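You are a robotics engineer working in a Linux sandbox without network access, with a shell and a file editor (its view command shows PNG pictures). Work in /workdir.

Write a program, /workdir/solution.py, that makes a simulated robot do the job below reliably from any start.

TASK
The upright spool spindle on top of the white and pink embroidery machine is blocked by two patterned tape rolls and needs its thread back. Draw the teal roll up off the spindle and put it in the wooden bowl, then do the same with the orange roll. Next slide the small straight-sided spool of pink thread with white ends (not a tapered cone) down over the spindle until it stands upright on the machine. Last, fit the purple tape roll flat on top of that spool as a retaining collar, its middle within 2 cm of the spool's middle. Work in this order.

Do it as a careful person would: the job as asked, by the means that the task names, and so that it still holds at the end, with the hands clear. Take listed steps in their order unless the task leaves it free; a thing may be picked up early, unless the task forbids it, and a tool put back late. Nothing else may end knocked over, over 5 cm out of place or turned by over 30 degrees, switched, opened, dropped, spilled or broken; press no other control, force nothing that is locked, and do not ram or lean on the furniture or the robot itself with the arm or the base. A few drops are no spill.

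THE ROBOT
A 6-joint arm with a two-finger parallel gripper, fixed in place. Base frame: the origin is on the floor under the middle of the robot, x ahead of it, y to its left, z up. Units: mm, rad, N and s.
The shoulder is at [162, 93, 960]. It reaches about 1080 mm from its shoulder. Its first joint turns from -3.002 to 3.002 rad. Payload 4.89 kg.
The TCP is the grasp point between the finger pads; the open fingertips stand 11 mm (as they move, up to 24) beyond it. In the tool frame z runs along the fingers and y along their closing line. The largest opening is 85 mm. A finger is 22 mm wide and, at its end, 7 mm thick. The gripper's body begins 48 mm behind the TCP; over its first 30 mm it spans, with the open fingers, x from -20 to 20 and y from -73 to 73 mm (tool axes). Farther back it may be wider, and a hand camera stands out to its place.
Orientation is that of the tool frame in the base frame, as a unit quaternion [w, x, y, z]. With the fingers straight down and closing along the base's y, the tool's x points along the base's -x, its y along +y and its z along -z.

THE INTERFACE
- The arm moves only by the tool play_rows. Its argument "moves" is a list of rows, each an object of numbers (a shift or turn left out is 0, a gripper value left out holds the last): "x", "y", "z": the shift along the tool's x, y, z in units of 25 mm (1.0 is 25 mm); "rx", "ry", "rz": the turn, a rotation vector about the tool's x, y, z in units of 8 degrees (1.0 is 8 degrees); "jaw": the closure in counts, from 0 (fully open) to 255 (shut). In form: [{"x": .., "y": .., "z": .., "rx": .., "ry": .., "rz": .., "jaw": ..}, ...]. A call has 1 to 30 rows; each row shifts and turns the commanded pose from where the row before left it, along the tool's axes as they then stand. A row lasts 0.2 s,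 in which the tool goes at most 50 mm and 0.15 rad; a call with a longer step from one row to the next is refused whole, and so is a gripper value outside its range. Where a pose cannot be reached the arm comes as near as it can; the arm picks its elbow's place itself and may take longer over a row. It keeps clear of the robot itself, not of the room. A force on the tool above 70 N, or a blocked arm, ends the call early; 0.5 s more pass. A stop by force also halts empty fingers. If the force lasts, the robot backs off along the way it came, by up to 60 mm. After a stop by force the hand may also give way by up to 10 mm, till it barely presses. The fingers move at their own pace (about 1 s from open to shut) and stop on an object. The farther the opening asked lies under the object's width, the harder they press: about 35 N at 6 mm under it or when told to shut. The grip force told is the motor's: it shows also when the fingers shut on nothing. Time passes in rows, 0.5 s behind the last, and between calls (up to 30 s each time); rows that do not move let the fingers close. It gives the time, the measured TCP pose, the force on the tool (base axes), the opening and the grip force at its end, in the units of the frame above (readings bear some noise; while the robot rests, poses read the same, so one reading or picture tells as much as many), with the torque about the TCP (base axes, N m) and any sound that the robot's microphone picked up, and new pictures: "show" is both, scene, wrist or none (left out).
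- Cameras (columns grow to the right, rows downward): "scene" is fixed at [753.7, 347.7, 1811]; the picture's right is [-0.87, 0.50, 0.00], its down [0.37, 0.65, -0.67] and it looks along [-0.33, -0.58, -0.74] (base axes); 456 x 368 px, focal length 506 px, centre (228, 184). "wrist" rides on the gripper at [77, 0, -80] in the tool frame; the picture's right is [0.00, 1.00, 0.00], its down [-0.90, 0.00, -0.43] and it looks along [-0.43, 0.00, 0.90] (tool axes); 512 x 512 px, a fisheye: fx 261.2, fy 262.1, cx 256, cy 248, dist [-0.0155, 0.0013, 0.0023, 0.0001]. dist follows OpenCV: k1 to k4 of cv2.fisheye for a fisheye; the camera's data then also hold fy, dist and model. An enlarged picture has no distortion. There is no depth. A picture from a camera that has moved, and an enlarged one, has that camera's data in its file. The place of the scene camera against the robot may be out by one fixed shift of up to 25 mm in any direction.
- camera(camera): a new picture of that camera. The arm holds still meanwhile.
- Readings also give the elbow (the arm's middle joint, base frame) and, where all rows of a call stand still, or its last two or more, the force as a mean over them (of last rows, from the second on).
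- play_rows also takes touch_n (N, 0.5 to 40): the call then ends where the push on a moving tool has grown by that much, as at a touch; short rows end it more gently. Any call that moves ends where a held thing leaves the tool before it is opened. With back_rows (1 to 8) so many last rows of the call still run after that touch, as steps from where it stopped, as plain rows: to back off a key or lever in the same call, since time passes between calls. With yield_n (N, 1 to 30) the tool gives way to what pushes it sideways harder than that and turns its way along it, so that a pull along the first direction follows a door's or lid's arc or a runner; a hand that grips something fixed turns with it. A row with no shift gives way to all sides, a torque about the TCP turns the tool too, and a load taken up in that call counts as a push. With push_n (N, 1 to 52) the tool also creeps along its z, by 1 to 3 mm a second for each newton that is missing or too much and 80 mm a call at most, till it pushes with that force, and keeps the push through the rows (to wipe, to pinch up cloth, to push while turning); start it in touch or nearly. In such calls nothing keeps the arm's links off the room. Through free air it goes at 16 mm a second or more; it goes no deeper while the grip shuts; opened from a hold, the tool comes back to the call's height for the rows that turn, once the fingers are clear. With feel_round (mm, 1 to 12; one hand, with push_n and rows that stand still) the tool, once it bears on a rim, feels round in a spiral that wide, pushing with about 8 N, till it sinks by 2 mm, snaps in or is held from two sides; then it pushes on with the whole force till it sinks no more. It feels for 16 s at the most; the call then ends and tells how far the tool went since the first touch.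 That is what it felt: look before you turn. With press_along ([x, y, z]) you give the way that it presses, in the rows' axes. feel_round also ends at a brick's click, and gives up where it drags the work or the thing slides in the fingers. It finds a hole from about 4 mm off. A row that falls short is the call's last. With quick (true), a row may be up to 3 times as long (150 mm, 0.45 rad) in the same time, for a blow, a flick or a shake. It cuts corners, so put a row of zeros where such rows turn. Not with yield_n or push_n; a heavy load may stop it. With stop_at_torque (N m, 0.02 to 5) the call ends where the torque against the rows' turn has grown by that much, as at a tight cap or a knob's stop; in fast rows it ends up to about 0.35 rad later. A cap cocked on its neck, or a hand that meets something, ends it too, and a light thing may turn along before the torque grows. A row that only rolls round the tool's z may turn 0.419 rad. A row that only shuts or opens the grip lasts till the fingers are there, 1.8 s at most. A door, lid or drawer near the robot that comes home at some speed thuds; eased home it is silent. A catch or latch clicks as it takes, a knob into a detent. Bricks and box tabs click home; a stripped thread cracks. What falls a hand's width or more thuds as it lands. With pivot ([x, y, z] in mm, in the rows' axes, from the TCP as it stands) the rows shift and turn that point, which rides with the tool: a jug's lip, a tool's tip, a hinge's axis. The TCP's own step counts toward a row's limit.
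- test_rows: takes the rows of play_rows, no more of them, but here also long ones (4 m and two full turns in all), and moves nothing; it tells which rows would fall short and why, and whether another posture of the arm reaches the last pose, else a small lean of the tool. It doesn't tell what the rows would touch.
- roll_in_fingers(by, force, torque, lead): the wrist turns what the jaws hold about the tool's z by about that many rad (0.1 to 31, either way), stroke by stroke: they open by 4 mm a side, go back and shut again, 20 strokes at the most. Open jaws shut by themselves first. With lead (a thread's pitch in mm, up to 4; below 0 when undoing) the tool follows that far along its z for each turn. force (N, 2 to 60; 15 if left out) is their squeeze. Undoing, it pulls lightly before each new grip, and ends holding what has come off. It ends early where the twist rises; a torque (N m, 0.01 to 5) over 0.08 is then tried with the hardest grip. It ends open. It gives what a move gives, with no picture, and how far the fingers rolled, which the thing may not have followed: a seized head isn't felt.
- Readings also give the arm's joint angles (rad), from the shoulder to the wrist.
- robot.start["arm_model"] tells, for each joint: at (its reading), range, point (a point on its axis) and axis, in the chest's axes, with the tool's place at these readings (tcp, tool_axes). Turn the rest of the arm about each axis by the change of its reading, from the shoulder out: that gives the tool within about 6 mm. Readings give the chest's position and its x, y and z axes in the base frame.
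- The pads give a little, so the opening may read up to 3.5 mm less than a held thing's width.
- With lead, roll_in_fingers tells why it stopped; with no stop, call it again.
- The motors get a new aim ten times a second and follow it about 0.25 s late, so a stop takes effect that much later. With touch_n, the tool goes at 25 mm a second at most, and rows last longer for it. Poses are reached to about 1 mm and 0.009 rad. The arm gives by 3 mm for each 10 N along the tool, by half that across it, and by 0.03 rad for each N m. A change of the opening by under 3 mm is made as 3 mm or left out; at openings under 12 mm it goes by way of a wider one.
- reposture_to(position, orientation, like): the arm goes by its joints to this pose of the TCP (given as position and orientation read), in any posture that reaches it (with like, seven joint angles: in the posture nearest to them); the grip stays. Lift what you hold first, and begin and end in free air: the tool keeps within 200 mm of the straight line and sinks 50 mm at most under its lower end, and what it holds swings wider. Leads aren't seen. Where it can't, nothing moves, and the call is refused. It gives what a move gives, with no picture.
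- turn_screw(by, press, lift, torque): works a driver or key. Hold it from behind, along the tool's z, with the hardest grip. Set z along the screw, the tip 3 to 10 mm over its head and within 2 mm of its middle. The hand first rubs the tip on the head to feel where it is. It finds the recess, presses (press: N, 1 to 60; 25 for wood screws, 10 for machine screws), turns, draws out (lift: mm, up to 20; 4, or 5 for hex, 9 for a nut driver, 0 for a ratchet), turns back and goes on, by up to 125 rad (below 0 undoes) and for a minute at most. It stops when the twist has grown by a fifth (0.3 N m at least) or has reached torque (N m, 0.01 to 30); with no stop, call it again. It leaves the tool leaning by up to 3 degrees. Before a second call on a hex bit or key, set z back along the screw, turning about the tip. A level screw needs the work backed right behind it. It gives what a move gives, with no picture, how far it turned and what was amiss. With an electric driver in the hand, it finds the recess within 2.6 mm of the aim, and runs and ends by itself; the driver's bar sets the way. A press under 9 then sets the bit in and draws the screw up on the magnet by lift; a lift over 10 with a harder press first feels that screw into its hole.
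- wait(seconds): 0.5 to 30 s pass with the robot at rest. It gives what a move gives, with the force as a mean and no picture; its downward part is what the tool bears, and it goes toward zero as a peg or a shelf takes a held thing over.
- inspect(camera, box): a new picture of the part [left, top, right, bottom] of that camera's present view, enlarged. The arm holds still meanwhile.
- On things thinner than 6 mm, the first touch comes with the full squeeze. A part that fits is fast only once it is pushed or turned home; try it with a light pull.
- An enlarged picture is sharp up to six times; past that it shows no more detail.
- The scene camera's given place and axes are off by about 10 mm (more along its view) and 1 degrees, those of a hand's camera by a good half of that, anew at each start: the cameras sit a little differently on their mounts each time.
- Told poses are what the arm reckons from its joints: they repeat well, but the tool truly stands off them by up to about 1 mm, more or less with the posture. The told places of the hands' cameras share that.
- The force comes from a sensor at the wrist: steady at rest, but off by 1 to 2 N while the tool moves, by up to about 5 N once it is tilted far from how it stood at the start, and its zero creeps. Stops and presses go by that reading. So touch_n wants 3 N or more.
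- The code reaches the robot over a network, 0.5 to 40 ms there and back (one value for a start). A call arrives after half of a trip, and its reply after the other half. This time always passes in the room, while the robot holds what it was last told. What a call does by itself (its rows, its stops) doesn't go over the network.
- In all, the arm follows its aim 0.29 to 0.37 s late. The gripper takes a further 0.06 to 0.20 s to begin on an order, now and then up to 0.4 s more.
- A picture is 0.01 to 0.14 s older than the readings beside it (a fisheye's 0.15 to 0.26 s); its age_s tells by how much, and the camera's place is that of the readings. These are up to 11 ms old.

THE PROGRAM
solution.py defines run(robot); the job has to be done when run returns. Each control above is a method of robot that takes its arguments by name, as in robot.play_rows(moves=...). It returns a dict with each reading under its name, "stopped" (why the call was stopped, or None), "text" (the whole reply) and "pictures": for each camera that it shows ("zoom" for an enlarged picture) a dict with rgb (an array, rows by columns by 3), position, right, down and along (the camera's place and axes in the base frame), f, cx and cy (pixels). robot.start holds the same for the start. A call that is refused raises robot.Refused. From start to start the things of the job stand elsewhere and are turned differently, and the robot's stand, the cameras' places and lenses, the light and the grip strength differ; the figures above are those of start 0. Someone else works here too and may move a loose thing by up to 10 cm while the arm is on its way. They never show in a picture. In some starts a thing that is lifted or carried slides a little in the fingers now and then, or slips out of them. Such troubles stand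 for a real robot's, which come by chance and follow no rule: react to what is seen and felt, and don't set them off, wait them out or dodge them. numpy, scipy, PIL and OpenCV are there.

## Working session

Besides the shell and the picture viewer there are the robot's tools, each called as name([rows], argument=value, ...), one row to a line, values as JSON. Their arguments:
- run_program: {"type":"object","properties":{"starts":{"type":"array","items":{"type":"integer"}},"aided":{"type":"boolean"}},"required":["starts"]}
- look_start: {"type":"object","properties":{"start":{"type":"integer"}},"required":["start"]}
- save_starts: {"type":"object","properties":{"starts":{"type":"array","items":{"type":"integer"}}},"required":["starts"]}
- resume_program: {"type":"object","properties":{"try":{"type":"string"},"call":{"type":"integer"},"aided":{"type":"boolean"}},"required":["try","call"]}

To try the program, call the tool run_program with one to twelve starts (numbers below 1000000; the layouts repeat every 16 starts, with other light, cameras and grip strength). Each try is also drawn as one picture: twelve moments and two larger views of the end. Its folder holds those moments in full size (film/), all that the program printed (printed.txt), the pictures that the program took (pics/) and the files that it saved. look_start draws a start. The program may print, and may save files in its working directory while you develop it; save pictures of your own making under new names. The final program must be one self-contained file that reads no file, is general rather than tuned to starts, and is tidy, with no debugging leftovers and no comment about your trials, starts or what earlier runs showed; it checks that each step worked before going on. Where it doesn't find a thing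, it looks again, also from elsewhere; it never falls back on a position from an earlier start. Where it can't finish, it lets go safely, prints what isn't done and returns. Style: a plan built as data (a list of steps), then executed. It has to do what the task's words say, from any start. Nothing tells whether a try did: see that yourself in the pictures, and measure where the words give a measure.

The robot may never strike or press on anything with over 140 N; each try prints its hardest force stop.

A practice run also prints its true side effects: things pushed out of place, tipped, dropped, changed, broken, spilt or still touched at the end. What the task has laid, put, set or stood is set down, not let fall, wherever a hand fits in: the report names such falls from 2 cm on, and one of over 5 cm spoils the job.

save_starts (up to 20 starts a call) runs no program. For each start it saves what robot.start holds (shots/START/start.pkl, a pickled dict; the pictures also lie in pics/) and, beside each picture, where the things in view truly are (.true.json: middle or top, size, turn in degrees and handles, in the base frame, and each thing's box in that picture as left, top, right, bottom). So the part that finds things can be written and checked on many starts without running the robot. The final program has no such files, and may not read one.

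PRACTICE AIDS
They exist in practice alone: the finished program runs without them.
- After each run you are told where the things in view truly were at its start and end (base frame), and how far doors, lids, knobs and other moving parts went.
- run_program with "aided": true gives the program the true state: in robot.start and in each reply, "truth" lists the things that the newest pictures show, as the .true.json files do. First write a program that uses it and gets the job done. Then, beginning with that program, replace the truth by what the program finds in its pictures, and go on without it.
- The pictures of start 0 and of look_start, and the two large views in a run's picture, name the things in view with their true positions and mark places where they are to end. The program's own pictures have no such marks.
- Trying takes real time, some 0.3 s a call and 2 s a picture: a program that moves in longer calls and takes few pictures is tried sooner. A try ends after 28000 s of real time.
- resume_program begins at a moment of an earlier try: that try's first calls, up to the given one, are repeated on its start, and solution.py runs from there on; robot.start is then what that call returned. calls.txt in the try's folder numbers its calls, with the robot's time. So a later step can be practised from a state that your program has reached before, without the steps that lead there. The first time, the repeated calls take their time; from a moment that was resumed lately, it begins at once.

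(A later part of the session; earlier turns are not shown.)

```bash
cd /workdir && cat build.sh && wc -l src/*.py && cat src/a_head.py src/b_vision.py
```

```text
#!/bin/sh
cd /workdir
cat src/[a-e]_*.py > vis.py
if [ "$1" = dev ]; then cat vis.py src/z_dev.py > solution.py; else cp vis.py solution.py; fi
python3 -c "import ast;ast.parse(open('solution.py').read())"
   63 src/a_head.py
  240 src/b_vision.py
  191 src/c_room.py
   85 src/d_arm.py
  468 src/e_job.py
   38 src/z_dev.py
 1085 total
"""Clears an embroidery machine's spool spindle, threads it and fits a collar.

Everything is measured with the hand's camera, whose mounting is calibrated
first. Lengths are in mm and, unless said otherwise, in the robot's base frame.
"""
import heapq
import itertools
from collections import namedtuple

import cv2
import numpy as np
from scipy.optimize import least_squares
from scipy.spatial.transform import Rotation

UP = np.array([0.0, 0.0, 1.0])

# A round thing is seen by its rims: (radius, depth below its top, side). Side 1
# shows only where it faces the camera, -1 only where it faces away, 0 all round.
ROLL_RIMS = [(15.4, 0, 0), (24.0, 0, -1), (24.0, 15, 1)]
SPOOL_RIMS = [(4.8, 0, 0), (16.0, 0, -1), (16.0, 1.5, 1), (16.0, 46, 1)]
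BOWL_RIMS = [(62.7, 0, 0)]

# Colours: hue from, hue to (degrees), least saturation, least value.
Colour = namedtuple("Colour", "hue_from hue_to saturation value")
Thing = namedtuple("Thing", "name rims radius height colour")

TEAL = Thing("teal roll", ROLL_RIMS, 25.0, 15.0, Colour(160, 205, 0.35, 0.15))
ORANGE = Thing("orange roll", ROLL_RIMS, 25.0, 15.0, Colour(8, 30, 0.7, 0.25))
PURPLE = Thing("purple roll", ROLL_RIMS, 25.0, 15.0, Colour(235, 305, 0.25, 0.12))
SPOOL = Thing("pink spool", SPOOL_RIMS, 16.5, 46.0, Colour(315, 358, 0.4, 0.2))
BOWL = Thing("wooden bowl", BOWL_RIMS, 65.0, 52.0, Colour(15, 60, 0.2, 0.15))
WINDER = Thing("yarn winder's disc", [(55.0, 0, 0)], 55.0, 57.0, Colour(345, 18, 0.5, 0.3))

SPINDLE_RADIUS = 2.7
SPINDLE_HEIGHT = 60.0
MACHINE_HEIGHT = 275.0
BOWL_FLOOR = 5.0


class Trouble(Exception):
    """A step did not work out; it may be tried again."""


def unit(vectors):
    return vectors / (np.linalg.norm(vectors, axis=-1, keepdims=True) + 1e-12)


def turn(rotation_vector):
    return Rotation.from_rotvec(rotation_vector).as_matrix()


def angle_between(a, b):
    return np.degrees(np.arccos(np.clip(unit(a) @ unit(b), -1, 1)))


def grid(*ranges):
    """All combinations of the given values, one in each row."""
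    return np.stack(np.meshgrid(*ranges, indexing="ij"), -1).reshape(-1, len(ranges)).astype(float)


def span(half, step):
    count = int(round(half / step))
    return np.arange(-count, count + 1) * float(step)


# --------------------------------------------------------------------- vision

Fit = namedtuple("Fit", "top axis quality")


class Camera:
    """The hand's camera in one pose, with the error of its mounting taken out."""

    def __init__(self, picture, mounting):
        self.focal = np.array([picture["f"], picture.get("fy", picture["f"])], float)
        self.middle = np.array([picture["cx"], picture["cy"]], float)
        self.fisheye = picture["dist"] if picture.get("model") == "fisheye" else None
        self.told_eye = np.array(picture["position"], float)
        self.told_axes = np.stack([picture["right"], picture["down"], picture["along"]], 1)
        self.eye, self.axes = self.mounted(mounting)

    def mounted(self, mounting):
        """The camera's place and axes, given its shift and turn on the mount."""
        return self.told_eye + self.told_axes @ mounting[:3], self.told_axes @ turn(mounting[3:])

    def stretch(self, angle):
        return 1 + sum(k * angle ** (2 * i + 2) for i, k in enumerate(self.fisheye))

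    def project(self, points):
        local = (points - self.eye) @ self.axes
        if self.fisheye is None:
            flat = local[..., :2] / np.maximum(local[..., 2:], 1e-3)
        else:
            angle = np.arctan2(np.linalg.norm(local[..., :2], axis=-1, keepdims=True), local[..., 2:])
            flat = unit(local[..., :2]) * angle * self.stretch(angle)
        return self.middle + self.focal * flat

    def ray(self, pixel):
        flat = (np.asarray(pixel) - self.middle) / self.focal
        if self.fisheye is None:
            return self.axes @ unit(np.append(flat, 1.0))
        angle = np.linalg.norm(flat)
        for _ in range(5):
            angle = np.linalg.norm(flat) / self.stretch(angle)
        return self.axes @ np.append(unit(flat) * np.sin(angle), np.cos(angle))

    def at_height(self, pixel, height):
        ray = self.ray(pixel)
        return self.eye + ray * (height - self.eye[2]) / min(ray[2], -1e-3)

    def pixels_per_mm(self, point):
        return self.focal[0] / np.linalg.norm(point - self.eye)


class View(Camera):
    """A picture, with the camera that took it."""

    def __init__(self, picture, mounting, gains):
        super().__init__(picture, mounting)
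        self.rgb = np.clip(picture["rgb"] * gains / 255, 0, 1).astype(np.float32)
        self.lab = cv2.cvtColor(self.rgb, cv2.COLOR_RGB2Lab)

    def white_gains(self):
        """The gains that make the bright, pale parts of the picture neutral."""
        pixels = self.rgb.reshape(-1, 3)
        low, high = pixels.min(1), pixels.max(1)
        pale = pixels[(low > 0.35) & (high < 0.98) & (low > 0.68 * high)]
        white = np.median(pale, 0) if len(pale) > 2000 else np.ones(3)
        return white.min() / white

    def mask(self, colour):
        smooth = cv2.GaussianBlur(self.rgb, (0, 0), 0.7)
        hue, saturation, value = cv2.split(cv2.cvtColor(smooth, cv2.COLOR_RGB2HSV))
        in_range = (hue - colour.hue_from) % 360 <= (colour.hue_to - colour.hue_from) % 360
        return (in_range & (saturation > colour.saturation) & (value > colour.value)).astype(np.uint8)

    def blobs(self, colour, least_area=20):
        """(middle, area) of the patches of a colour in pixels, the largest first."""
        mask = cv2.morphologyEx(self.mask(colour), cv2.MORPH_CLOSE, np.ones((7, 7), np.uint8))
        outlines, _ = cv2.findContours(mask, cv2.RETR_EXTERNAL, cv2.CHAIN_APPROX_SIMPLE)
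        moments = [cv2.moments(cv2.convexHull(outline)) for outline in outlines]
        found = [(np.array([m["m10"], m["m01"]]) / m["m00"], m["m00"]) for m in moments if m["m00"] >= least_area]
        return sorted(found, key=lambda blob: -blob[1])

    def edges(self, blur):
        """The colour structure tensor (xx, xy, yy), scaled to the height of a step."""
        smooth = cv2.GaussianBlur(self.lab, (0, 0), blur) * (2.5 * blur)
        dy, dx = np.gradient(smooth, axis=(0, 1))
        tensor = np.stack([(dx * dx).sum(-1), (dx * dy).sum(-1), (dy * dy).sum(-1)], -1)
        tensor[[0, -1]] = tensor[:, [0, -1]] = 0
        return tensor.astype(np.float32)


def sample(image, pixels):
    """The image's values at any array of pixel places; zero outside of it."""
    flat = pixels.reshape(-1, 2).astype(np.float32)
    table = np.pad(flat, ((0, -len(flat) % 512), (0, 0))).reshape(-1, 512, 2)
    values = cv2.remap(image, table, None, cv2.INTER_LINEAR)
    return values.reshape(-1, *image.shape[2:])[:len(flat)].reshape(pixels.shape[:-1] + image.shape[2:])


def edge_strength(tensor, pixels, normals):
    """How much more the colour changes across the given outline than along it."""
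    xx, xy, yy = np.moveaxis(sample(tensor, pixels), -1, 0)
    nx, ny = normals[..., 0], normals[..., 1]
    across = np.maximum(xx * nx * nx + 2 * xy * nx * ny + yy * ny * ny, 0)
    return np.sqrt(across) - np.sqrt(np.maximum(xx + yy - across, 0))


def edge_score(strength):
    return strength / (np.abs(strength) + 6.0)


def rim_outlines(view, rims, tops, axes, count):
    """Pixels, normals and visibility of the rims, for each of the given poses."""
    first = unit(np.cross(axes, [0.6, 0.5, 0.1]))[:, None]
    second = np.cross(axes[:, None], first)
    around = np.linspace(0, 2 * np.pi, count, endpoint=False)[:, None]
    outward = np.cos(around) * first + np.sin(around) * second
    pixels, normals, shown = [], [], []
    for radius, depth, side in rims:
        points = (tops - depth * axes)[:, None] + radius * outward
        outline = view.project(points)
        tangent = unit(np.roll(outline, -1, 1) - np.roll(outline, 1, 1))
        pixels.append(outline)
        normals.append(tangent[..., ::-1] * [1, -1])
        shown.append(side * ((view.eye - points) * outward).sum(-1) >= 0)
    return [np.concatenate(part, 1) for part in (pixels, normals, shown)]


def rate_poses(view, rims, tops, axes, step):
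    """How well edges follow the rims in each pose; the poses lie a step apart."""
    tensor = view.edges(max(1.0, 0.5 * step * view.pixels_per_mm(tops.mean(0))))
    scores = []
    for start in range(0, len(tops), 3000):
        part = slice(start, start + 3000)
        pixels, normals, shown = rim_outlines(view, rims, tops[part], axes[part], 32)
        scores.append((edge_score(edge_strength(tensor, pixels, normals)) * shown).sum(1) / shown.sum(1))
    return np.concatenate(scores)


def nearest_edges(tensor, pixels, normals, reach):
    """The offset along each normal to the strongest edge in reach, and its strength."""
    offsets = span(reach, 0.25)
    strength = edge_strength(tensor, pixels[:, None] + offsets[:, None] * normals[:, None], normals[:, None])
    best = (strength * (1 - 0.5 * (offsets / reach) ** 2)).argmax(1)
    inside = (best > 0) & (best < len(offsets) - 1)
    return offsets[best], np.maximum(strength[np.arange(len(best)), best], 0) * inside


def refine_pose(view, rims, top, axis, step, shifts, tilts):
    """Pulls the rims onto the edges, by shifts along and tilts about the given directions."""
    tensor = view.edges(1.2)
    shifts, tilts = np.reshape(shifts, (-1, 3)), np.reshape(tilts, (-1, 3))
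    reach = max(2.5, step * view.pixels_per_mm(top))

    def changed(change):
        return top + change[:len(shifts)] @ shifts, turn(0.03 * change[len(shifts):] @ tilts) @ axis

    def outline(pose):
        return [part[0] for part in rim_outlines(view, rims, pose[0][None], pose[1][None], 96)]

    for width in np.geomspace(reach, 2.5, 5):
        pixels, normals, shown = outline((top, axis))
        offsets, strength = nearest_edges(tensor, pixels, normals, width)
        weight = edge_score(strength) * shown

        def misfit(change):
            moved = ((outline(changed(change))[0] - pixels) * normals).sum(-1)
            return np.append(weight * (moved - offsets), 0.05 * change)

        start = np.zeros(len(shifts) + len(tilts))
        top, axis = changed(least_squares(misfit, start, loss="cauchy", f_scale=width / 4, max_nfev=12).x)
    pixels, normals, shown = outline((top, axis))
    offsets, strength = nearest_edges(tensor, pixels, normals, 5.0)
    on_edge = (np.abs(offsets) <= 2.0) & (strength > 3.0)
    return Fit(top, axis, on_edge[shown].mean())


def fit_thing(view, thing, tops, axes, step, shifts=np.eye(3), tilts=(), tries=3):
    """The pose that suits the picture best, searched from the given poses."""
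    axes = np.broadcast_to(axes, tops.shape)
    scores = rate_poses(view, thing.rims, tops, axes, step)
    fits = []
    for _ in range(tries):
        best = scores.argmax()
        fits.append(refine_pose(view, thing.rims, tops[best], axes[best], step, shifts, tilts))
        scores[np.linalg.norm(tops - tops[best], axis=1) < 2.5 * step] = -1
    return max(fits, key=lambda fit: fit.quality)


def around_sight(view, point, half, depth, step):
    """Places round a point: level with it, and nearer or farther along the sight line."""
    sight = unit(point - view.eye)
    offsets = grid(span(half, step), span(half, step), span(depth, 6 * step))
    return point + offsets * [1, 1, 0] + offsets[:, 2:] * sight


def colour_share(view, thing, fit):
    """The share of the thing's coloured surface that does show its colour."""
    radius, depth, side = (15.0, 23, 1) if thing is SPOOL else (0.8 * thing.radius, 0, 0)
    pixels, _, shown = rim_outlines(view, [(radius, depth, side)], fit.top[None], fit.axis[None], 48)
    return sample(view.mask(thing.colour).astype(np.float32), pixels)[shown].mean()


def fit_spindle(views, near):
    """The foot of the upright spindle whose sides best follow edges in all views."""
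    heights = np.arange(10, SPINDLE_HEIGHT - 4, 2.0)[:, None] * UP
    for half, step in ((16, 0.5), (1, 0.1)):
        feet = near + grid(span(half, step), span(half, step), [0])
        scores = []
        for view in views:
            tensor = view.edges(max(1.2, 0.5 * step * view.pixels_per_mm(near)))
            across = unit(np.cross(near - view.eye, UP))
            for side in (-1, 1):
                pixels = view.project(feet[:, None] + heights + side * SPINDLE_RADIUS * across)
                normals = unit(pixels[:, -1:] - pixels[:, :1])[..., ::-1] * [1, -1]
                scores.append(edge_score(edge_strength(tensor, pixels, normals)).mean(1))
        best = np.mean(scores, 0).argmax()
        near = feet[best]
    return near, np.mean(scores, 0)[best]


def calibrate(sightings, height=None):
    """The camera's mounting error and a point's place, from (view, seen place) pairs.

    Returns them with the largest misfit. A known height of the point is kept to.
    """
    in_camera = [(place - view.eye) @ view.axes for view, place in sightings]

    def misfit(unknown):
        mounting, point, depth_scale = unknown[:6], unknown[6:9], unknown[9]
        errors = [mounting[:3] / 30, mounting[3:] / 0.06, [depth_scale / 0.03]]
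        errors.append([0 if height is None else 5 * (point[2] - height)])
        for (view, _), seen in zip(sightings, in_camera):
            eye, axes = view.mounted(mounting)
            error = (point - eye) @ axes - seen * (1 + depth_scale)
            errors.append(error - 0.7 * unit(seen) * (error @ unit(seen)))
        return np.concatenate(errors)

    start = np.concatenate([np.zeros(6), np.median([place for _, place in sightings], 0), [0]])
    result = least_squares(misfit, start, loss="soft_l1", f_scale=0.5, x_scale="jac")
    return result.x[:6], result.x[6:9], np.abs(result.fun[8:]).max()
```

```bash
cd /workdir && cat src/c_room.py src/d_arm.py
```

```text
# ------------------------------------------------------- clearance and routes

Pose = namedtuple("Pose", "place axes")

# Boxes round the machine and its surroundings, from the foot of the spindle.
BENCH_BOX = ((-290, -1500, -1200), (370, 260, -MACHINE_HEIGHT))
MACHINE_BOXES = [
    ((-258, -120, -275), (54, 255, -224)),  # bed
    ((-290, -105, -275), (-255, -65, -225)),  # power switch
    ((-80, -120, -225), (54, -20, -8)),  # column
    ((-58, -60, -170), (46, 215, 0)),  # arm
    ((-48, -143, -103), (28, -115, -27)),  # handwheel
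    ((364, -1500, -275), (500, 260, 900)),  # wall
    ((330, -235, -275), (370, -145, -70)),  # plug
    ((178, -1500, 235), (370, 260, 340)),  # shelf
    ((240, -1500, 160), (370, 260, 235)),  # its brackets
]
# Boxes and upright cylinders (x, y, radius, bottom, top) round the yarn winder,
# from the place on the bench under the middle of its disc.
WINDER_BOXES = [
    ((-62, -130, 0), (58, 80, 52)),  # base
    ((-30, -260, 0), (30, -80, 170)),  # crank
    ((55, -10, 0), (295, 50, 15)),  # plank
    ((50, 52, 45), (95, 72, 130)),  # yarn guide
    ((85, 40, 110), (140, 66, 215)),  # yarn
]
WINDER_CYLINDERS = [(0, 0, 57, 0, 62), (0, 0, 18, 0, 135), (270, 20, 12, 0, 210), (270, 20, 143, 197, 280)]

FIRST_AXIS = np.array([60.0, 0.0, 960.0])
UPPER_ARM, FOREARM = 425.0, 392.0
TOOL_LENGTH, WRIST_LINK, WRIST_OFFSET = 242.0, 100.0, 134.0


def hand_axes(yaw=0.0, lean=0.0, side=0.0):
    """Fingers down, turned by yaw; lean tips the hand's top away from the camera."""
    angles = np.stack(np.broadcast_arrays(yaw, 180.0 + lean, side), -1)
    return Rotation.from_euler("ZYX", angles, degrees=True).as_matrix()


def fingertip_reach(opening):
    """How far the fingertips stand beyond the TCP; the fingers swing on links."""
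    return np.sqrt(57.2 ** 2 - (opening / 2 - 5) ** 2) - 32.5


def hand_spheres(opening):
    """Spheres (x, y, z, radius) that fill the hand, in tool axes."""
    tip, half = fingertip_reach(opening), opening / 2
    quarter = [(7.5, half + 3.5, tip - 3.5, 3.5), (4.5, half + 6.5, tip - 14, 6.5),
               (4.5, half + 6.5, tip - 30, 6.5), (6, half + 11, tip - 48, 8),
               (6, half + 25, tip - 53, 8), (8, half / 2 + 45, -55, 10), (10, 63, -76, 11)]
    fingers = [(x * sx, y * sy, z, r) for x, y, z, r in quarter for sx in (-1, 1) for sy in (-1, 1)]
    body = [(0, 20, -78, 26), (0, -20, -78, 26), (0, 0, -125, 44), (0, 0, -160, 43), (0, 0, -195, 43),
            (0, 0, -230, 46), (0, 0, -258, 46)]
    camera = [(82, 0, -100, 21), (55, 0, -118, 13), (-43, 0, -92, 19), (-43, 0, -110, 19)]
    return np.array(fingers + body + camera, float)


def arm_spheres(places, axes):
    """Middles of spheres along the wrist and forearm, and whether each pose is in reach."""
    wrist = places - TOOL_LENGTH * axes[..., 2] - FIRST_AXIS
    distance = np.linalg.norm(wrist[:, :2], axis=1)
    pan = np.arctan2(wrist[:, 1], wrist[:, 0]) - np.arcsin(np.minimum(WRIST_OFFSET / distance, 1))
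    sideways = np.stack([-np.sin(pan), np.cos(pan), 0 * pan], 1)
    link = unit(np.cross(axes[..., 2], sideways))
    middle_joint = wrist - WRIST_LINK * link
    first_joint = middle_joint - WRIST_OFFSET * sideways
    stretch = np.linalg.norm(first_joint, axis=1, keepdims=True)
    along = (stretch ** 2 + UPPER_ARM ** 2 - FOREARM ** 2) / (2 * stretch)
    rise = np.sqrt(np.maximum(UPPER_ARM ** 2 - along ** 2, 0))
    elbow = unit(first_joint) * along + np.cross(unit(first_joint), sideways) * rise
    middles = [wrist - length * link for length in (40, 80, 115)]
    middles += [middle_joint - length * sideways for length in (45, 90, 140)]
    middles += [first_joint + share * (elbow - first_joint) for share in (0.15, 0.3, 0.45, 0.6)]
    in_reach = (stretch[:, 0] < UPPER_ARM + FOREARM - 6) & (distance > 220) & ((axes[..., 0] * link).sum(1) < 0.94)
    return np.stack(middles, 1) + FIRST_AXIS, in_reach


def box_distance(points, low, high):
    gap = np.maximum(low - points, points - high)
    return np.linalg.norm(np.maximum(gap, 0), axis=-1) + np.minimum(gap.max(-1), 0)


def cylinder_distance(points, x, y, radius, bottom, top):
    flat = np.stack([np.hypot(points[..., 0] - x, points[..., 1] - y), points[..., 2]], -1)
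    return box_distance(flat, np.array([-radius, bottom]), np.array([radius, top]))


def bowl_distance(points, top):
    """The distance to the bowl's conical wall."""
    flat = np.stack([np.linalg.norm(points[..., :2] - top[:2], axis=-1), points[..., 2] - top[2]], -1)
    rim, wall = np.array([61.5, -1.5]), np.array([-25.0, -46.0])
    share = np.clip((flat - rim) @ wall / (wall @ wall), 0, 1)
    return np.linalg.norm(flat - rim - share[..., None] * wall, axis=-1) - 2


def between(start, goal, count):
    """Places and axes along the straight way from one pose to another."""
    shares = np.linspace(0, 1, count + 1)[:, None]
    twist = Rotation.from_matrix(start.axes.T @ goal.axes).as_rotvec()
    return start.place + shares * (goal.place - start.place), start.axes @ turn(shares * twist)


def turn_angle(start, goal):
    return np.arccos(np.clip((np.trace(start.axes.T @ goal.axes) - 1) / 2, -1, 1))


def way_length(start, goal):
    return np.linalg.norm(goal.place - start.place) + 150 * turn_angle(start, goal)


class Room:
    """What stands where, as far as it has been seen."""

    def __init__(self, foot):
        self.foot = foot
        self.seen = {}

    @property
    def bench(self):
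        return self.foot[2] - MACHINE_HEIGHT

    def fixture_distances(self, points):
        distances = [box_distance(points - self.foot, *np.array(box)) for box in MACHINE_BOXES]
        if WINDER.name in self.seen:
            local = points - np.append(self.seen[WINDER.name].top[:2], self.bench)
            distances += [box_distance(local, *np.array(box)) for box in WINDER_BOXES]
            distances += [cylinder_distance(local, *cylinder) for cylinder in WINDER_CYLINDERS]
        return np.min(distances, 0)

    def bench_distance(self, points):
        return box_distance(points - self.foot, *np.array(BENCH_BOX))

    def loose_distances(self, points, ignore):
        distances = [cylinder_distance(points - self.foot, 0, 0, 4, 0, SPINDLE_HEIGHT)]
        for thing in (TEAL, ORANGE, PURPLE, SPOOL, BOWL):
            fit = self.seen.get(thing.name)
            if fit is None or thing in ignore:
                continue
            if thing is BOWL:
                distances.append(bowl_distance(points, fit.top))
                continue
            along = (points - fit.top) @ fit.axis
            across = np.linalg.norm(points - fit.top - along[..., None] * fit.axis, axis=-1)
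            low, high = np.array([-thing.radius, -thing.height]), np.array([thing.radius, 0])
            distances.append(box_distance(np.stack([across, along], -1), low, high))
        return np.min(distances, 0)

    def gaps(self, places, axes, spheres, ignore=()):
        """For each pose the robot's gap to fixtures, loose things and the bench (-1000 out of reach)."""
        links, in_reach = arm_spheres(places, axes)
        points = np.concatenate([places[:, None] + spheres[:, :3] @ axes.transpose(0, 2, 1), links], 1)
        radii = np.append(spheres[:, 3], np.full(links.shape[1], 46.0))
        distances = [self.fixture_distances(points), self.loose_distances(points, ignore), self.bench_distance(points)]
        return np.where(in_reach[:, None], (np.stack(distances, 1) - radii).min(2), -1000.0)

    def route(self, start, goal, spheres):
        """The poses to pass on a short, clear way to the goal (A*, edges checked lazily)."""
        vias = self.foot + grid([-300, -200, -100, 0, 90], [-360, -290, -230, -120, 0], [-160, -60, 40, 110])
        raised = np.array([pose.place + [0, 0, height] for pose in (start, goal) for height in (30, 80)])
        nodes = [start, goal] + [Pose(place, axes) for place in np.vstack([raised, vias])
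                                 for axes in (start.axes, goal.axes, hand_axes())]
        gaps = self.gaps(np.array([n.place for n in nodes]), np.array([n.axes for n in nodes]), spheres).min(1)
        if gaps[1] < 0:
            raise Trouble("there is no room for the hand at its goal")

        def clear(a, b):
            count = int(way_length(nodes[a], nodes[b]) / 10) + 1
            along = self.gaps(*between(nodes[a], nodes[b], count), spheres).min(1)
            steps = np.arange(count + 1)
            needed = np.minimum(20, np.minimum(gaps[a] + 1.5 * steps, gaps[b] + 1.5 * steps[::-1]) - 1.5)
            return (along >= needed).all()

        usable = [1] + [i for i in range(2, len(nodes)) if gaps[i] > 20]
        remaining = {i: way_length(nodes[i], goal) for i in usable}
        queue, ways = [(0.0, 0.0, 0, 0)], {}
        for _ in range(6000):
            if not queue:
                break
            _, cost, node, parent = heapq.heappop(queue)
            if node in ways or (node != 0 and not clear(parent, node)):
                continue
            ways[node] = ways.get(parent, []) + [nodes[node]]
            if node == 1:
                return ways[1][1:]
            for other in usable:
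                if other not in ways:
                    further = cost + way_length(nodes[node], nodes[other]) + 40
                    heapq.heappush(queue, (further + 1.5 * remaining[other], further, other, node))
        raise Trouble("there is no clear way for the arm")


# ------------------------------------------------------------------------ arm

class Arm:
    """Straight moves and the gripper, in terms of poses in the base frame."""

    def __init__(self, robot):
        self.robot = robot
        self.reading = robot.start

    @property
    def pose(self):
        w, x, y, z = self.reading["orientation"]
        return Pose(np.array(self.reading["position"], float), Rotation.from_quat([x, y, z, w]).as_matrix())

    @property
    def opening(self):
        return self.reading["opening"]

    def go(self, goal, step=30.0, **options):
        """Goes straight to the goal; tells whether it got there without being stopped."""
        start = self.pose
        count = int(max(np.linalg.norm(goal.place - start.place) / step, turn_angle(start, goal) / 0.11)) + 1
        places, axes = between(start, goal, count)
        rows = []
        for i in range(count):
            shift = axes[i].T @ (places[i + 1] - places[i]) / 25
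            twist = Rotation.from_matrix(axes[i].T @ axes[i + 1]).as_rotvec(degrees=True) / 8
            rows.append(dict(zip(("x", "y", "z", "rx", "ry", "rz"), map(float, (*shift, *twist)))))
        for first in range(0, count, 30):
            self.reading = self.robot.play_rows(moves=rows[first:first + 30], **options)
            if self.reading["stopped"]:
                return False
        return np.linalg.norm(self.pose.place - goal.place) < 6

    def creep(self, goal, force=4.0):
        """Goes slowly and stops at a touch; tells whether it touched."""
        return not self.go(goal, step=3.0, touch_n=force)

    def settle(self, goal):
        """Corrects the pose until it lies within the arm's finest step of the goal."""
        for _ in range(5):
            if np.linalg.norm(self.pose.place - goal.place) < 0.5 and turn_angle(self.pose, goal) < 0.009:
                break
            self.go(goal, step=15.0)

    def rest(self):
        self.reading = self.robot.wait(seconds=0.5)

    def open_to(self, width):
        """Sets the opening; 0 grips what is between the fingers."""
        closure = float(np.clip(round(255 * (1 - width / 85.3)), 0, 255))
        self.reading = self.robot.play_rows(moves=[{"jaw": closure}])


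def shifted(pose, offset):
    return Pose(pose.place + offset, pose.axes)


def backed_off(pose, distance):
    return shifted(pose, -distance * pose.axes[:, 2])


def turn_onto(vector, goal):
    """The smallest rotation that lays one direction on another."""
    return turn(unit(np.cross(vector, goal)) * np.radians(angle_between(vector, goal)))


def middle_of(thing, fit):
    return fit.top - fit.axis * thing.height / 2


def level_distance(a, b):
    return np.linalg.norm((a - b)[:2])


def held_spheres(thing, grip):
    """Spheres that fill a held thing, in tool axes."""
    radius = min(thing.radius, thing.height / 2)
    around = np.linspace(0, 2 * np.pi, 10, endpoint=False)
    ring = (thing.radius - radius) * np.stack([np.cos(around), np.sin(around), 0 * around], 1)
    ring = ring @ turn_onto(UP, grip.axis).T
    middles = np.vstack([grip.top - depth * grip.axis + ring for depth in (radius, thing.height - radius)])
    return np.column_stack([middles, np.full(len(middles), radius + 1)])
```

```bash
cd /workdir && cat src/e_job.py src/z_dev.py
```

```text
# ------------------------------------------------------------------------ job

HOVER = 75.0

# Poses (place, yaw, lean) to look from: for the machine in the base frame, for
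# the bench from the spindle's foot and for calibrating from the teal roll's top.
MACHINE_LOOKS = [((400, -80, 1380), 0, -30), ((400, 120, 1380), 0, -30), ((380, -280, 1380), 0, -30),
                 ((400, 0, 1400), 40, -20), ((400, -100, 1400), -40, -20)]
BENCH_LOOKS = [((-130, -280, 60), 0, 0), ((-20, -270, 40), 0, -10), ((-230, -230, 0), 0, -10),
               ((-130, -300, -20), -70, 10), ((-130, -260, -20), 70, 10), ((60, -260, -60), 0, -10),
               ((-170, 20, 80), 0, 0), ((-20, 0, 120), 0, -10), ((-160, -480, 70), 0, 0)]
CALIBRATION_LOOKS = [((-15, 45, 95), 0, 0), ((-35, -45, 95), 0, 0), ((0, 0, 55), 80, 0), ((0, 0, 55), -80, 0),
                     ((0, 0, 55), 0, 0)]


def poses_from(origin, looks):
    return [Pose(origin + np.array(place, float), hand_axes(yaw, lean)) for place, yaw, lean in looks]


def crowding(gaps):
    """A cost that grows as the gaps to fixtures and loose things get tight."""
    cost = 0.15 * np.maximum(25 - gaps[:, 0], 0) ** 2 + 0.4 * np.maximum(10 - gaps[:, 1], 0) ** 2
    return np.where((gaps > [1.0, 1.5, 1.0]).all(1), cost, np.inf)


class Job:
    """The steps of the job, and what they know about the room and the hand."""

    def __init__(self, robot):
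        self.robot = robot
        self.arm = Arm(robot)
        self.start_pose = self.arm.pose
        self.mounting = np.zeros(6)
        self.gains = np.ones(3)
        self.room = None
        self.held = None
        self.grip = None

    # ----- looking

    def picture(self):
        self.arm.rest()
        return View(self.robot.camera(camera="wrist")["pictures"]["wrist"], self.mounting, self.gains)

    def camera_now(self):
        pose, picture = self.arm.pose, dict(self.robot.start["pictures"]["wrist"])
        rotation = pose.axes @ self.start_pose.axes.T
        picture["position"] = pose.place + rotation @ (picture["position"] - self.start_pose.place)
        picture.update({name: rotation @ picture[name] for name in ("right", "down", "along")})
        return Camera(picture, self.mounting)

    def zoom(self, point, half):
        """An enlarged view of what lies within half mm of the point."""
        self.arm.rest()
        camera = self.camera_now()
        height, width = self.robot.start["pictures"]["wrist"]["rgb"].shape[:2]
        half = np.clip(half * camera.pixels_per_mm(point), 43, 170)
        middle = np.clip(camera.project(point), half, [width - half, height - half])
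        box = [int(value) for value in (*(middle - half), *(middle + half))]
        return View(self.robot.inspect(camera="wrist", box=box)["pictures"]["zoom"], self.mounting, self.gains)

    def examine(self, thing, top, search=12.0, depth=12.0):
        """The fit of an upright thing whose top lies near the given place, or None."""
        view = self.zoom(top, 1.2 * thing.radius + search + 0.2 * thing.height)
        step = max(search / 12, 2.0 if thing.radius > 40 else 1.0)
        tilts = np.eye(3)[:2] if thing.radius < 40 else ()
        fit = fit_thing(view, thing, around_sight(view, top, search, depth, step), UP, step, tilts=tilts)
        return fit if recognised(view, thing, fit) else None

    def candidates(self, view, thing):
        """Places where the picture suggests that the thing's top lies, the likeliest first."""
        room = self.room
        if thing is BOWL:
            tops = room.foot + grid(np.arange(-260, 330, 4), np.arange(-520, -120, 4), [BOWL.height - MACHINE_HEIGHT])
            tops = tops[room.fixture_distances(tops) > 40]
            scores = rate_poses(view, BOWL.rims, tops, np.broadcast_to(UP, tops.shape), 4.0)
            return [tops[scores.argmax()]]
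        found = []
        for pixel, area in view.blobs(thing.colour)[:12]:
            points = view.eye + np.arange(60, 900, 3.0)[:, None] * view.ray(pixel)
            if thing is WINDER:
                landed = points[:, 2] < room.bench + thing.height
            else:
                landed = np.minimum(room.bench_distance(points), room.fixture_distances(points)) < thing.height / 2
            middle = points[landed.argmax()]
            size = area / (view.pixels_per_mm(middle) * thing.radius) ** 2 / np.pi
            if landed.any() and 0.12 < size < 2.5:
                found.append((abs(np.log(size)), middle if thing is WINDER else middle + UP * thing.height / 2))
        return [top for _, top in sorted(found, key=lambda entry: entry[0])[:3]]

    def spot(self, view, thing, trust=False):
        """Looks for a thing from where the hand is; with trust, a known place needs no closer look."""
        known = self.room.seen.get(thing.name)
        for top in self.candidates(view, thing):
            if trust and known is not None and level_distance(top, known.top) < 12:
                return known
            fit = self.examine(thing, top, search=20.0)
            if fit is not None:
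                self.room.seen[thing.name] = fit
                return fit
        return None

    def find(self, *things):
        """Looks over the bench, from one place after another, until all the things are found."""
        missing = list(things)
        for pose in poses_from(self.room.foot, BENCH_LOOKS):
            if self.has_room(pose):
                self.travel(pose)
                view = self.picture()
                missing = [thing for thing in missing if self.spot(view, thing) is None]
            if not missing:
                return
        raise Trouble("cannot find the " + " or the ".join(thing.name for thing in missing))

    def glance(self, but):
        """Takes note of loose things on the bench that have been moved."""
        view = self.picture()
        for thing in (BOWL, SPOOL, PURPLE):
            fit = self.room.seen.get(thing.name)
            if thing is not but and fit is not None and fit.top[2] < self.room.bench + 100:
                self.spot(view, thing, trust=True)

    def visit(self, thing, choose):
        """Hovers over a thing until it is seen there and the way down is clear.

        choose() gives the pose to go down to, from what is known; that pose is returned.
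        """
        for _ in range(5):
            if thing.name not in self.room.seen:
                self.find(thing)
            hover = backed_off(choose(), HOVER)
            self.travel(hover)
            if self.held is not None:
                self.look_at_held()
            if hover.place[2] < self.room.foot[2]:
                self.glance(but=thing)
            fit = self.examine(thing, self.room.seen[thing.name].top)
            if fit is None:
                print(f"  the {thing.name} is not where it was")
                del self.room.seen[thing.name]
                continue
            self.room.seen[thing.name] = fit
            goal = choose()
            if way_length(backed_off(goal, HOVER), hover) < 25:
                return goal
        raise Trouble(f"cannot get a steady view of the {thing.name}")

    def look_at_held(self):
        """Measures how the held thing sits in the fingers."""
        self.check_hold()
        thing, pose = self.held, self.arm.pose
        view = self.zoom(pose.place + pose.axes @ middle_of(thing, self.grip), 40)
        pose = self.arm.pose
        for reach, tilt in ((3, 0), (15, 45)):
            changes = grid(span(reach, 1.5), span(reach, 1.5), np.radians(span(tilt, 5)))
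            axes = turn(changes[:, 2:] * [0, 1, 0]) @ self.grip.axis
            tops = middle_of(thing, self.grip) + changes[:, [0, 2, 1]] * [1, 0, 1] + axes * thing.height / 2
            fit = fit_thing(view, thing, pose.place + tops @ pose.axes.T, axes @ pose.axes.T, 1.5,
                            shifts=pose.axes.T, tilts=pose.axes.T[1])
            if fit.quality > 0.7:
                break
        if fit.quality < 0.5:
            raise Trouble(f"cannot see how the {thing.name} sits in the fingers")
        self.grip = Fit(pose.axes.T @ (fit.top - pose.place), pose.axes.T @ fit.axis, fit.quality)

    # ----- moving

    def spheres(self):
        hand = hand_spheres(self.arm.opening)
        return hand if self.held is None else np.vstack([hand, held_spheres(self.held, self.grip)])

    def has_room(self, pose):
        return self.room.gaps(pose.place[None], pose.axes[None], self.spheres()).min() > 8

    def check_hold(self):
        thing = self.held
        if thing is not None and self.arm.opening < 2 * thing.radius - 8:
            self.held = None
            raise Trouble(f"the {thing.name} slipped out of the fingers")

    def move(self, goal, step=30.0):
        for _ in range(2):
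            arrived = self.arm.go(goal, step)
            if not arrived:
                self.arm.rest()
            self.check_hold()
            if arrived:
                return
        raise Trouble("the arm was stopped on its way")

    def travel(self, goal):
        for pose in self.room.route(self.arm.pose, goal, self.spheres()):
            self.move(pose)

    def cheapest(self, places, axes, costs, openings, ignore):
        """The pose with the least cost and crowding, counting the way in along the fingers."""
        tightest = np.full((len(places), 3), np.inf)
        for opening, back in [(opening, 0) for opening in openings] + [(max(openings), b) for b in (20, 45, HOVER)]:
            gaps = self.room.gaps(places - back * axes[..., 2], axes, hand_spheres(opening), ignore)
            tightest = np.minimum(tightest, gaps)
        total = costs + crowding(tightest)
        if not np.isfinite(total.min()):
            raise Trouble("there is no room for the hand")
        return Pose(places[total.argmin()], axes[total.argmin()])

    # ----- gripping

    def choose_grasp(self, thing):
        """A pose with the fingers on either side of the thing, their tips just above its underside."""
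        fit, width = self.room.seen[thing.name], 2 * thing.radius
        yaw, lean = grid(span(90, 10), [0, -12, 12, -24, 24]).T
        axis = fit.axis if angle_between(fit.axis, UP) > 5 else UP
        axes = turn_onto(UP, axis) @ hand_axes(yaw, lean)
        lift = (6.5 if thing is SPOOL else 3.0) + 11 * np.abs(np.sin(np.radians(lean)))
        places = fit.top + (lift - thing.height)[:, None] * axis - fingertip_reach(width) * axes[..., 2]
        return self.cheapest(places, axes, 0.05 * np.abs(yaw) + 1.5 * np.abs(lean), (width, width + 15), (thing, ORANGE))

    def pick(self, thing):
        """Grips the thing and lifts it straight up, clear of the spindle if it is on it."""
        if self.held is thing:
            return
        width = 2 * thing.radius
        self.arm.open_to(width + 15)
        grasp = self.visit(thing, lambda: self.choose_grasp(thing))
        self.arm.settle(backed_off(grasp, HOVER))
        blocked = self.arm.creep(grasp, force=5.0)
        expected = self.room.seen[thing.name]
        fit = None if blocked else self.examine(thing, expected.top, search=8.0, depth=6.0)
        if fit is None or level_distance(fit.top, expected.top) > 4:
            self.move(backed_off(grasp, HOVER), step=15.0)
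            raise Trouble(f"the {thing.name} was not between the fingers")
        self.arm.open_to(0)
        if abs(self.arm.opening - width) > 4:
            self.arm.open_to(width + 15)
            self.move(backed_off(grasp, HOVER), step=15.0)
            raise Trouble(f"the fingers did not close on the {thing.name}")
        pose = self.arm.pose
        self.held, self.grip = thing, Fit(pose.axes.T @ (fit.top - pose.place) * [1, 0, 1], pose.axes.T @ fit.axis, 1.0)
        del self.room.seen[thing.name]
        on_spindle = level_distance(fit.top, self.room.foot) < 20
        self.move(shifted(grasp, UP * HOVER) if on_spindle else backed_off(grasp, HOVER), step=12.0)
        self.look_at_held()

    def held_fit(self):
        pose = self.arm.pose
        return Fit(pose.place + pose.axes @ self.grip.top, pose.axes @ self.grip.axis, self.grip.quality)

    def release(self, spread):
        """Opens the fingers by that much and draws them back."""
        thing, self.room.seen[self.held.name] = self.held, self.held_fit()
        self.held = None
        self.arm.open_to(2 * thing.radius + spread)
        self.arm.rest()
        self.move(backed_off(self.arm.pose, HOVER), step=12.0)

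    def upright_over(self, place, yaw=0.0):
        """The pose in which the held thing stands upright with the middle of its underside at the place."""
        axes = hand_axes(yaw)
        axes = turn_onto(axes @ self.grip.axis, UP) @ axes
        return Pose(place - axes @ (self.grip.top - self.held.height * self.grip.axis), axes)

    def held_underside(self):
        fit = self.held_fit()
        return fit.top - self.held.height * fit.axis

    def line_up(self, place):
        """Brings the held thing upright over the place, until a fresh look agrees."""
        for _ in range(4):
            self.arm.settle(self.upright_over(place))
            self.look_at_held()
            if level_distance(self.held_underside(), place) < 0.8 and angle_between(self.held_fit().axis, UP) < 1.5:
                return

    def lower_over_spindle(self, seat):
        """Lowers the held thing over the spindle until it rests on the seat, and lets go."""
        entry = np.append(seat[:2], self.room.foot[2] + SPINDLE_HEIGHT + 6)
        self.travel(self.upright_over(entry + 12 * UP))
        self.look_at_held()
        for attempt in range(4):
            self.line_up(entry)
            self.arm.creep(shifted(self.arm.pose, UP * (seat[2] - 4 - self.held_underside()[2])), force=3.5)
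            self.look_at_held()
            miss = self.held_underside() - seat
            if abs(miss[2]) < 2.5 and np.linalg.norm(miss[:2]) < 2.5 and angle_between(self.held_fit().axis, UP) < 4:
                return self.release(spread=14)
            print(f"  the {self.held.name} is off its seat by {np.round(miss, 1)}")
            self.move(shifted(self.arm.pose, UP * (entry[2] - self.held_underside()[2])), step=10.0)
            self.look_at_held()
        raise Trouble(f"the {self.held.name} does not go down onto its seat")

    # ----- steps

    def find_machine(self):
        """Finds the teal roll, and with it the spindle that it is on."""
        self.arm.open_to(85.3)
        for pose in poses_from(np.zeros(3), MACHINE_LOOKS):
            self.move(pose)
            view = self.picture()
            self.gains = self.gains * view.white_gains()
            for pixel, area in view.blobs(TEAL.colour)[:8]:
                distance = view.focal[0] * TEAL.radius * 0.9 / np.sqrt(area / np.pi)
                top = view.eye + distance * view.ray(pixel)
                if view.ray(pixel)[2] > -0.25 or not 200 < distance < 900:
                    continue
                fit = self.examine(TEAL, top, search=24.0, depth=0.3 * distance)
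                if fit is not None:
                    self.room = Room(fit.top - UP * (TEAL.height + ORANGE.height))
                    self.room.seen[TEAL.name] = fit
                    return
        raise Trouble("cannot find the teal roll")

    def calibrate_camera(self):
        """Looks at the teal roll from several sides and feels for its height."""
        sightings, top = [], self.room.seen[TEAL.name].top

        def sight(search):
            view = self.zoom(top, 30 + search)
            fit = fit_thing(view, TEAL, around_sight(view, top, search, search, search / 12), UP, search / 12)
            if recognised(view, TEAL, fit):
                sightings.append((view, fit.top))
            return view

        self.arm.open_to(85.3)
        self.move(Pose(top + [-60, 0, 110], hand_axes(0, -10)))
        self.gains = self.gains * sight(36).white_gains()
        if not sightings:
            raise Trouble("lost sight of the teal roll")
        top = sightings.pop()[1]
        for pose in poses_from(top, CALIBRATION_LOOKS):
            self.move(pose)
            sight(20)
        if len(sightings) < 4:
            raise Trouble("too few clear views of the teal roll")
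        self.mounting, top, _ = calibrate(sightings)

        self.arm.open_to(34)
        reach = fingertip_reach(self.arm.opening)
        self.arm.settle(Pose(top + UP * (reach + 22), hand_axes()))
        touched = self.arm.creep(Pose(top + UP * (reach - 22), hand_axes()), force=3.0)
        top[2] = self.arm.pose.place[2] - reach
        self.move(shifted(self.arm.pose, 15 * UP))
        self.arm.open_to(70)
        if not touched:
            raise Trouble("did not feel the teal roll")
        self.move(Pose(top + 5 * UP, hand_axes()), step=15.0)
        sight(12)
        self.move(Pose(top + HOVER * UP, hand_axes()))
        self.mounting, top, misfit = calibrate(sightings, top[2])
        print(f"  camera shift {np.round(self.mounting[:3], 1)}, largest misfit {misfit:.2f}")
        if misfit > 2:
            raise Trouble("the views of the teal roll disagree")
        self.room.foot = top - UP * (TEAL.height + ORANGE.height)
        self.room.seen.update({TEAL.name: Fit(top, UP, 1.0), ORANGE.name: Fit(top - UP * TEAL.height, UP, 1.0)})

    def survey_bench(self):
        self.find(WINDER, BOWL, SPOOL, PURPLE)

    def choose_bowl_pose(self):
        """A pose with the held roll on the bowl's floor, or on the roll that lies there, leaning only as needed."""
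        roll, bowl = self.held, self.room.seen[BOWL.name]
        floor = self.room.bench + BOWL_FLOOR + (TEAL.height if roll is ORANGE else 0)
        yaw, lean, side, gap = grid(span(90, 15), span(36, 4), [0, -8, 8], [0, 5, 10]).T
        axes = hand_axes(yaw, lean, side)
        tilt = np.arccos(np.clip((axes @ self.grip.axis)[:, 2], -1, 1))
        height = floor + gap + roll.radius * np.sin(tilt) + roll.height / 2 * np.abs(np.cos(tilt))
        places = np.append(bowl.top[:2], 0) + height[:, None] * UP - axes @ middle_of(roll, self.grip)
        costs = 0.05 * np.abs(yaw) + 0.6 * np.degrees(tilt) + 0.3 * np.abs(side) + 4 * gap
        return self.cheapest(places, axes, costs, (2 * roll.radius + 7,), (TEAL, ORANGE))

    def put_in_bowl(self, roll):
        self.pick(roll)
        goal = self.visit(BOWL, self.choose_bowl_pose)
        self.move(backed_off(goal, HOVER))
        self.arm.creep(backed_off(goal, -2), force=3.0)
        self.check_hold()
        self.release(spread=7)
        bowl = self.room.seen[BOWL.name]
        fit = self.examine(roll, self.room.seen[roll.name].top)
        if fit is None or level_distance(fit.top, bowl.top) > 40:
            raise Trouble(f"cannot see the {roll.name} in the bowl")
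        self.room.seen[roll.name] = fit

    def measure_spindle(self):
        """Finds the axis of the bare spindle from three sides."""
        foot, views = self.room.foot, []
        for yaw in (-70, 70, 0):
            self.travel(Pose(foot + UP * (SPINDLE_HEIGHT + 30), hand_axes(yaw)))
            views.append(self.zoom(foot + UP * SPINDLE_HEIGHT / 2, 32))
        foot, score = fit_spindle(views, foot)
        print(f"  spindle {np.round(foot, 1)} score {score:.2f}")
        if score < 0.35:
            raise Trouble("cannot see the bare spindle")
        self.room.foot = foot

    def check_on_spindle(self, thing, height):
        """Checks that the thing sits level round the spindle, with its top at that height."""
        top = self.room.foot + UP * height
        fit = self.examine(thing, top)
        if fit is None:
            del self.room.seen[thing.name]
            raise Trouble(f"cannot see the {thing.name} on the spindle")
        self.room.seen[thing.name] = fit
        off, tilt = level_distance(fit.top, top), angle_between(fit.axis, UP)
        print(f"  {thing.name}: {off:.1f} off the spindle's axis, {fit.top[2] - top[2]:.1f} high, tilted by {tilt:.1f}")
        if off > 6 or abs(fit.top[2] - top[2]) > 4 or tilt > 5:
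            raise Trouble(f"the {thing.name} does not sit properly")

    def mount_spool(self):
        self.pick(SPOOL)
        self.lower_over_spindle(self.room.foot)
        self.check_on_spindle(SPOOL, SPOOL.height)

    def fit_collar(self):
        self.pick(PURPLE)
        spool = self.room.seen[SPOOL.name]
        self.lower_over_spindle(np.append(spool.top[:2], self.room.foot[2] + SPOOL.height))
        self.check_on_spindle(PURPLE, SPOOL.height + PURPLE.height)

    def withdraw(self):
        self.travel(Pose(self.room.foot + [-200, -120, 130], hand_axes()))


def recognised(view, thing, fit):
    """Whether the fit follows enough edges, and the thing has its colour."""
    if thing is SPOOL:
        return fit.quality > 0.6
    return fit.quality > (0.4 if thing is BOWL else 0.55) and colour_share(view, thing, fit) > 0.2


# ----------------------------------------------------------------------- plan

Step = namedtuple("Step", "title action arguments", defaults=[()])

PLAN = [
    Step("find the machine", Job.find_machine),
    Step("calibrate the hand's camera", Job.calibrate_camera),
    Step("find the things on the bench", Job.survey_bench),
    Step("put the teal roll in the bowl", Job.put_in_bowl, (TEAL,)),
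    Step("put the orange roll in the bowl", Job.put_in_bowl, (ORANGE,)),
    Step("measure the bare spindle", Job.measure_spindle),
    Step("slide the pink spool onto the spindle", Job.mount_spool),
    Step("fit the purple roll on top of the spool", Job.fit_collar),
    Step("take the hand away", Job.withdraw),
]
ATTEMPTS = 3


def carry_out(job, step):
    """Tries a step until its own checks pass; tells whether they did."""
    print(step.title)
    for _ in range(ATTEMPTS):
        try:
            step.action(job, *step.arguments)
            return True
        except (Trouble, job.robot.Refused) as trouble:
            print(f"  {trouble}")
    return False


def run(robot):
    job = Job(robot)
    for number, step in enumerate(PLAN):
        if not carry_out(job, step):
            print("NOT DONE: " + "; ".join(left.title for left in PLAN[number:]))
            return
    print("all done")


# ---- DEV ONLY
import time as _t
np.set_printoptions(precision=1, suppress=True, linewidth=200)
_log = open("dev.txt", "w")
_print = print
def dlog(*a):
    _print(*a, file=_log, flush=True)
def print(*a):
    _print(*a); dlog(*a)
class _Spy:
    def __init__(s, r): s.r = r; s.start = r.start; s.Refused = r.Refused; s.n = 0; s.truth = r.start.get("truth"); s.old = {}
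    def __getattr__(s, name):
        def call(**kw):
            o = getattr(s.r, name)(**kw); s.n += 1
            known = 'time position orientation wrist_force wrist_torque opening grasp_force joint elbow joints chest mean'.split()
            extra = [l[:110] for l in o['text'].split('\n') if l.strip() and l.replace(':', ' ').split()[0] not in known and 'times;' not in l]
            if name == 'play_rows' or extra: dlog('      #%d' % s.n, name, len(kw.get('moves', [])), o.get('position'), o.get('opening'), o.get('wrist_force'), *extra)
            if o.get('truth') and o.get('pictures'):
                T = [(t['name'][-5:], t['centre'], t.get('tilt')) for t in o['truth'] if t['name'] in ('washi tape', 'embroidery thread spool', 'bead bowl')]
                new = [t for t in T if str(t) not in s.old]
                s.old.update({str(t): 1 for t in T})
                if new: dlog('      truth', *new)
            return o
        return call
def _wrap(cls, name, fmt):
    f = getattr(cls, name)
    def g(s, *a, **k):
        t = _t.process_time(); r = f(s, *a, **k); dlog('    ', name, fmt(s, a, r), '(%.1fs)' % (_t.process_time() - t)); return r
    setattr(cls, name, g)
def _f(r): return None if r is None else (r.top, round(float(angle_between(r.axis, UP)), 1), round(float(r.quality), 2))
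_wrap(Job, 'examine', lambda s, a, r: ('#%d' % s.robot.n, a[0].name, a[1], _f(r)))
_wrap(Job, 'look_at_held', lambda s, a, r: ('#%d' % s.robot.n, _f(s.grip), middle_of(s.held, s.held_fit())))
_wrap(Job, 'cheapest', lambda s, a, r: (r.place, Rotation.from_matrix(r.axes @ hand_axes().T).as_euler('ZYX', degrees=True), s.room.gaps(r.place[None], r.axes[None], hand_spheres(max(a[3])), a[4])[0]))
_run = run
def run(robot):
    _run(_Spy(robot))
```

```bash
cd /workdir && sed -i 's/^SPINDLE_RADIUS = 2.7/SPINDLE_RADIUS = 3.0/' src/a_head.py && ./build.sh dev && ls runs
```

```text
002_start0
003_start1
004_start9
005_start13
005_start28
005_start3
```

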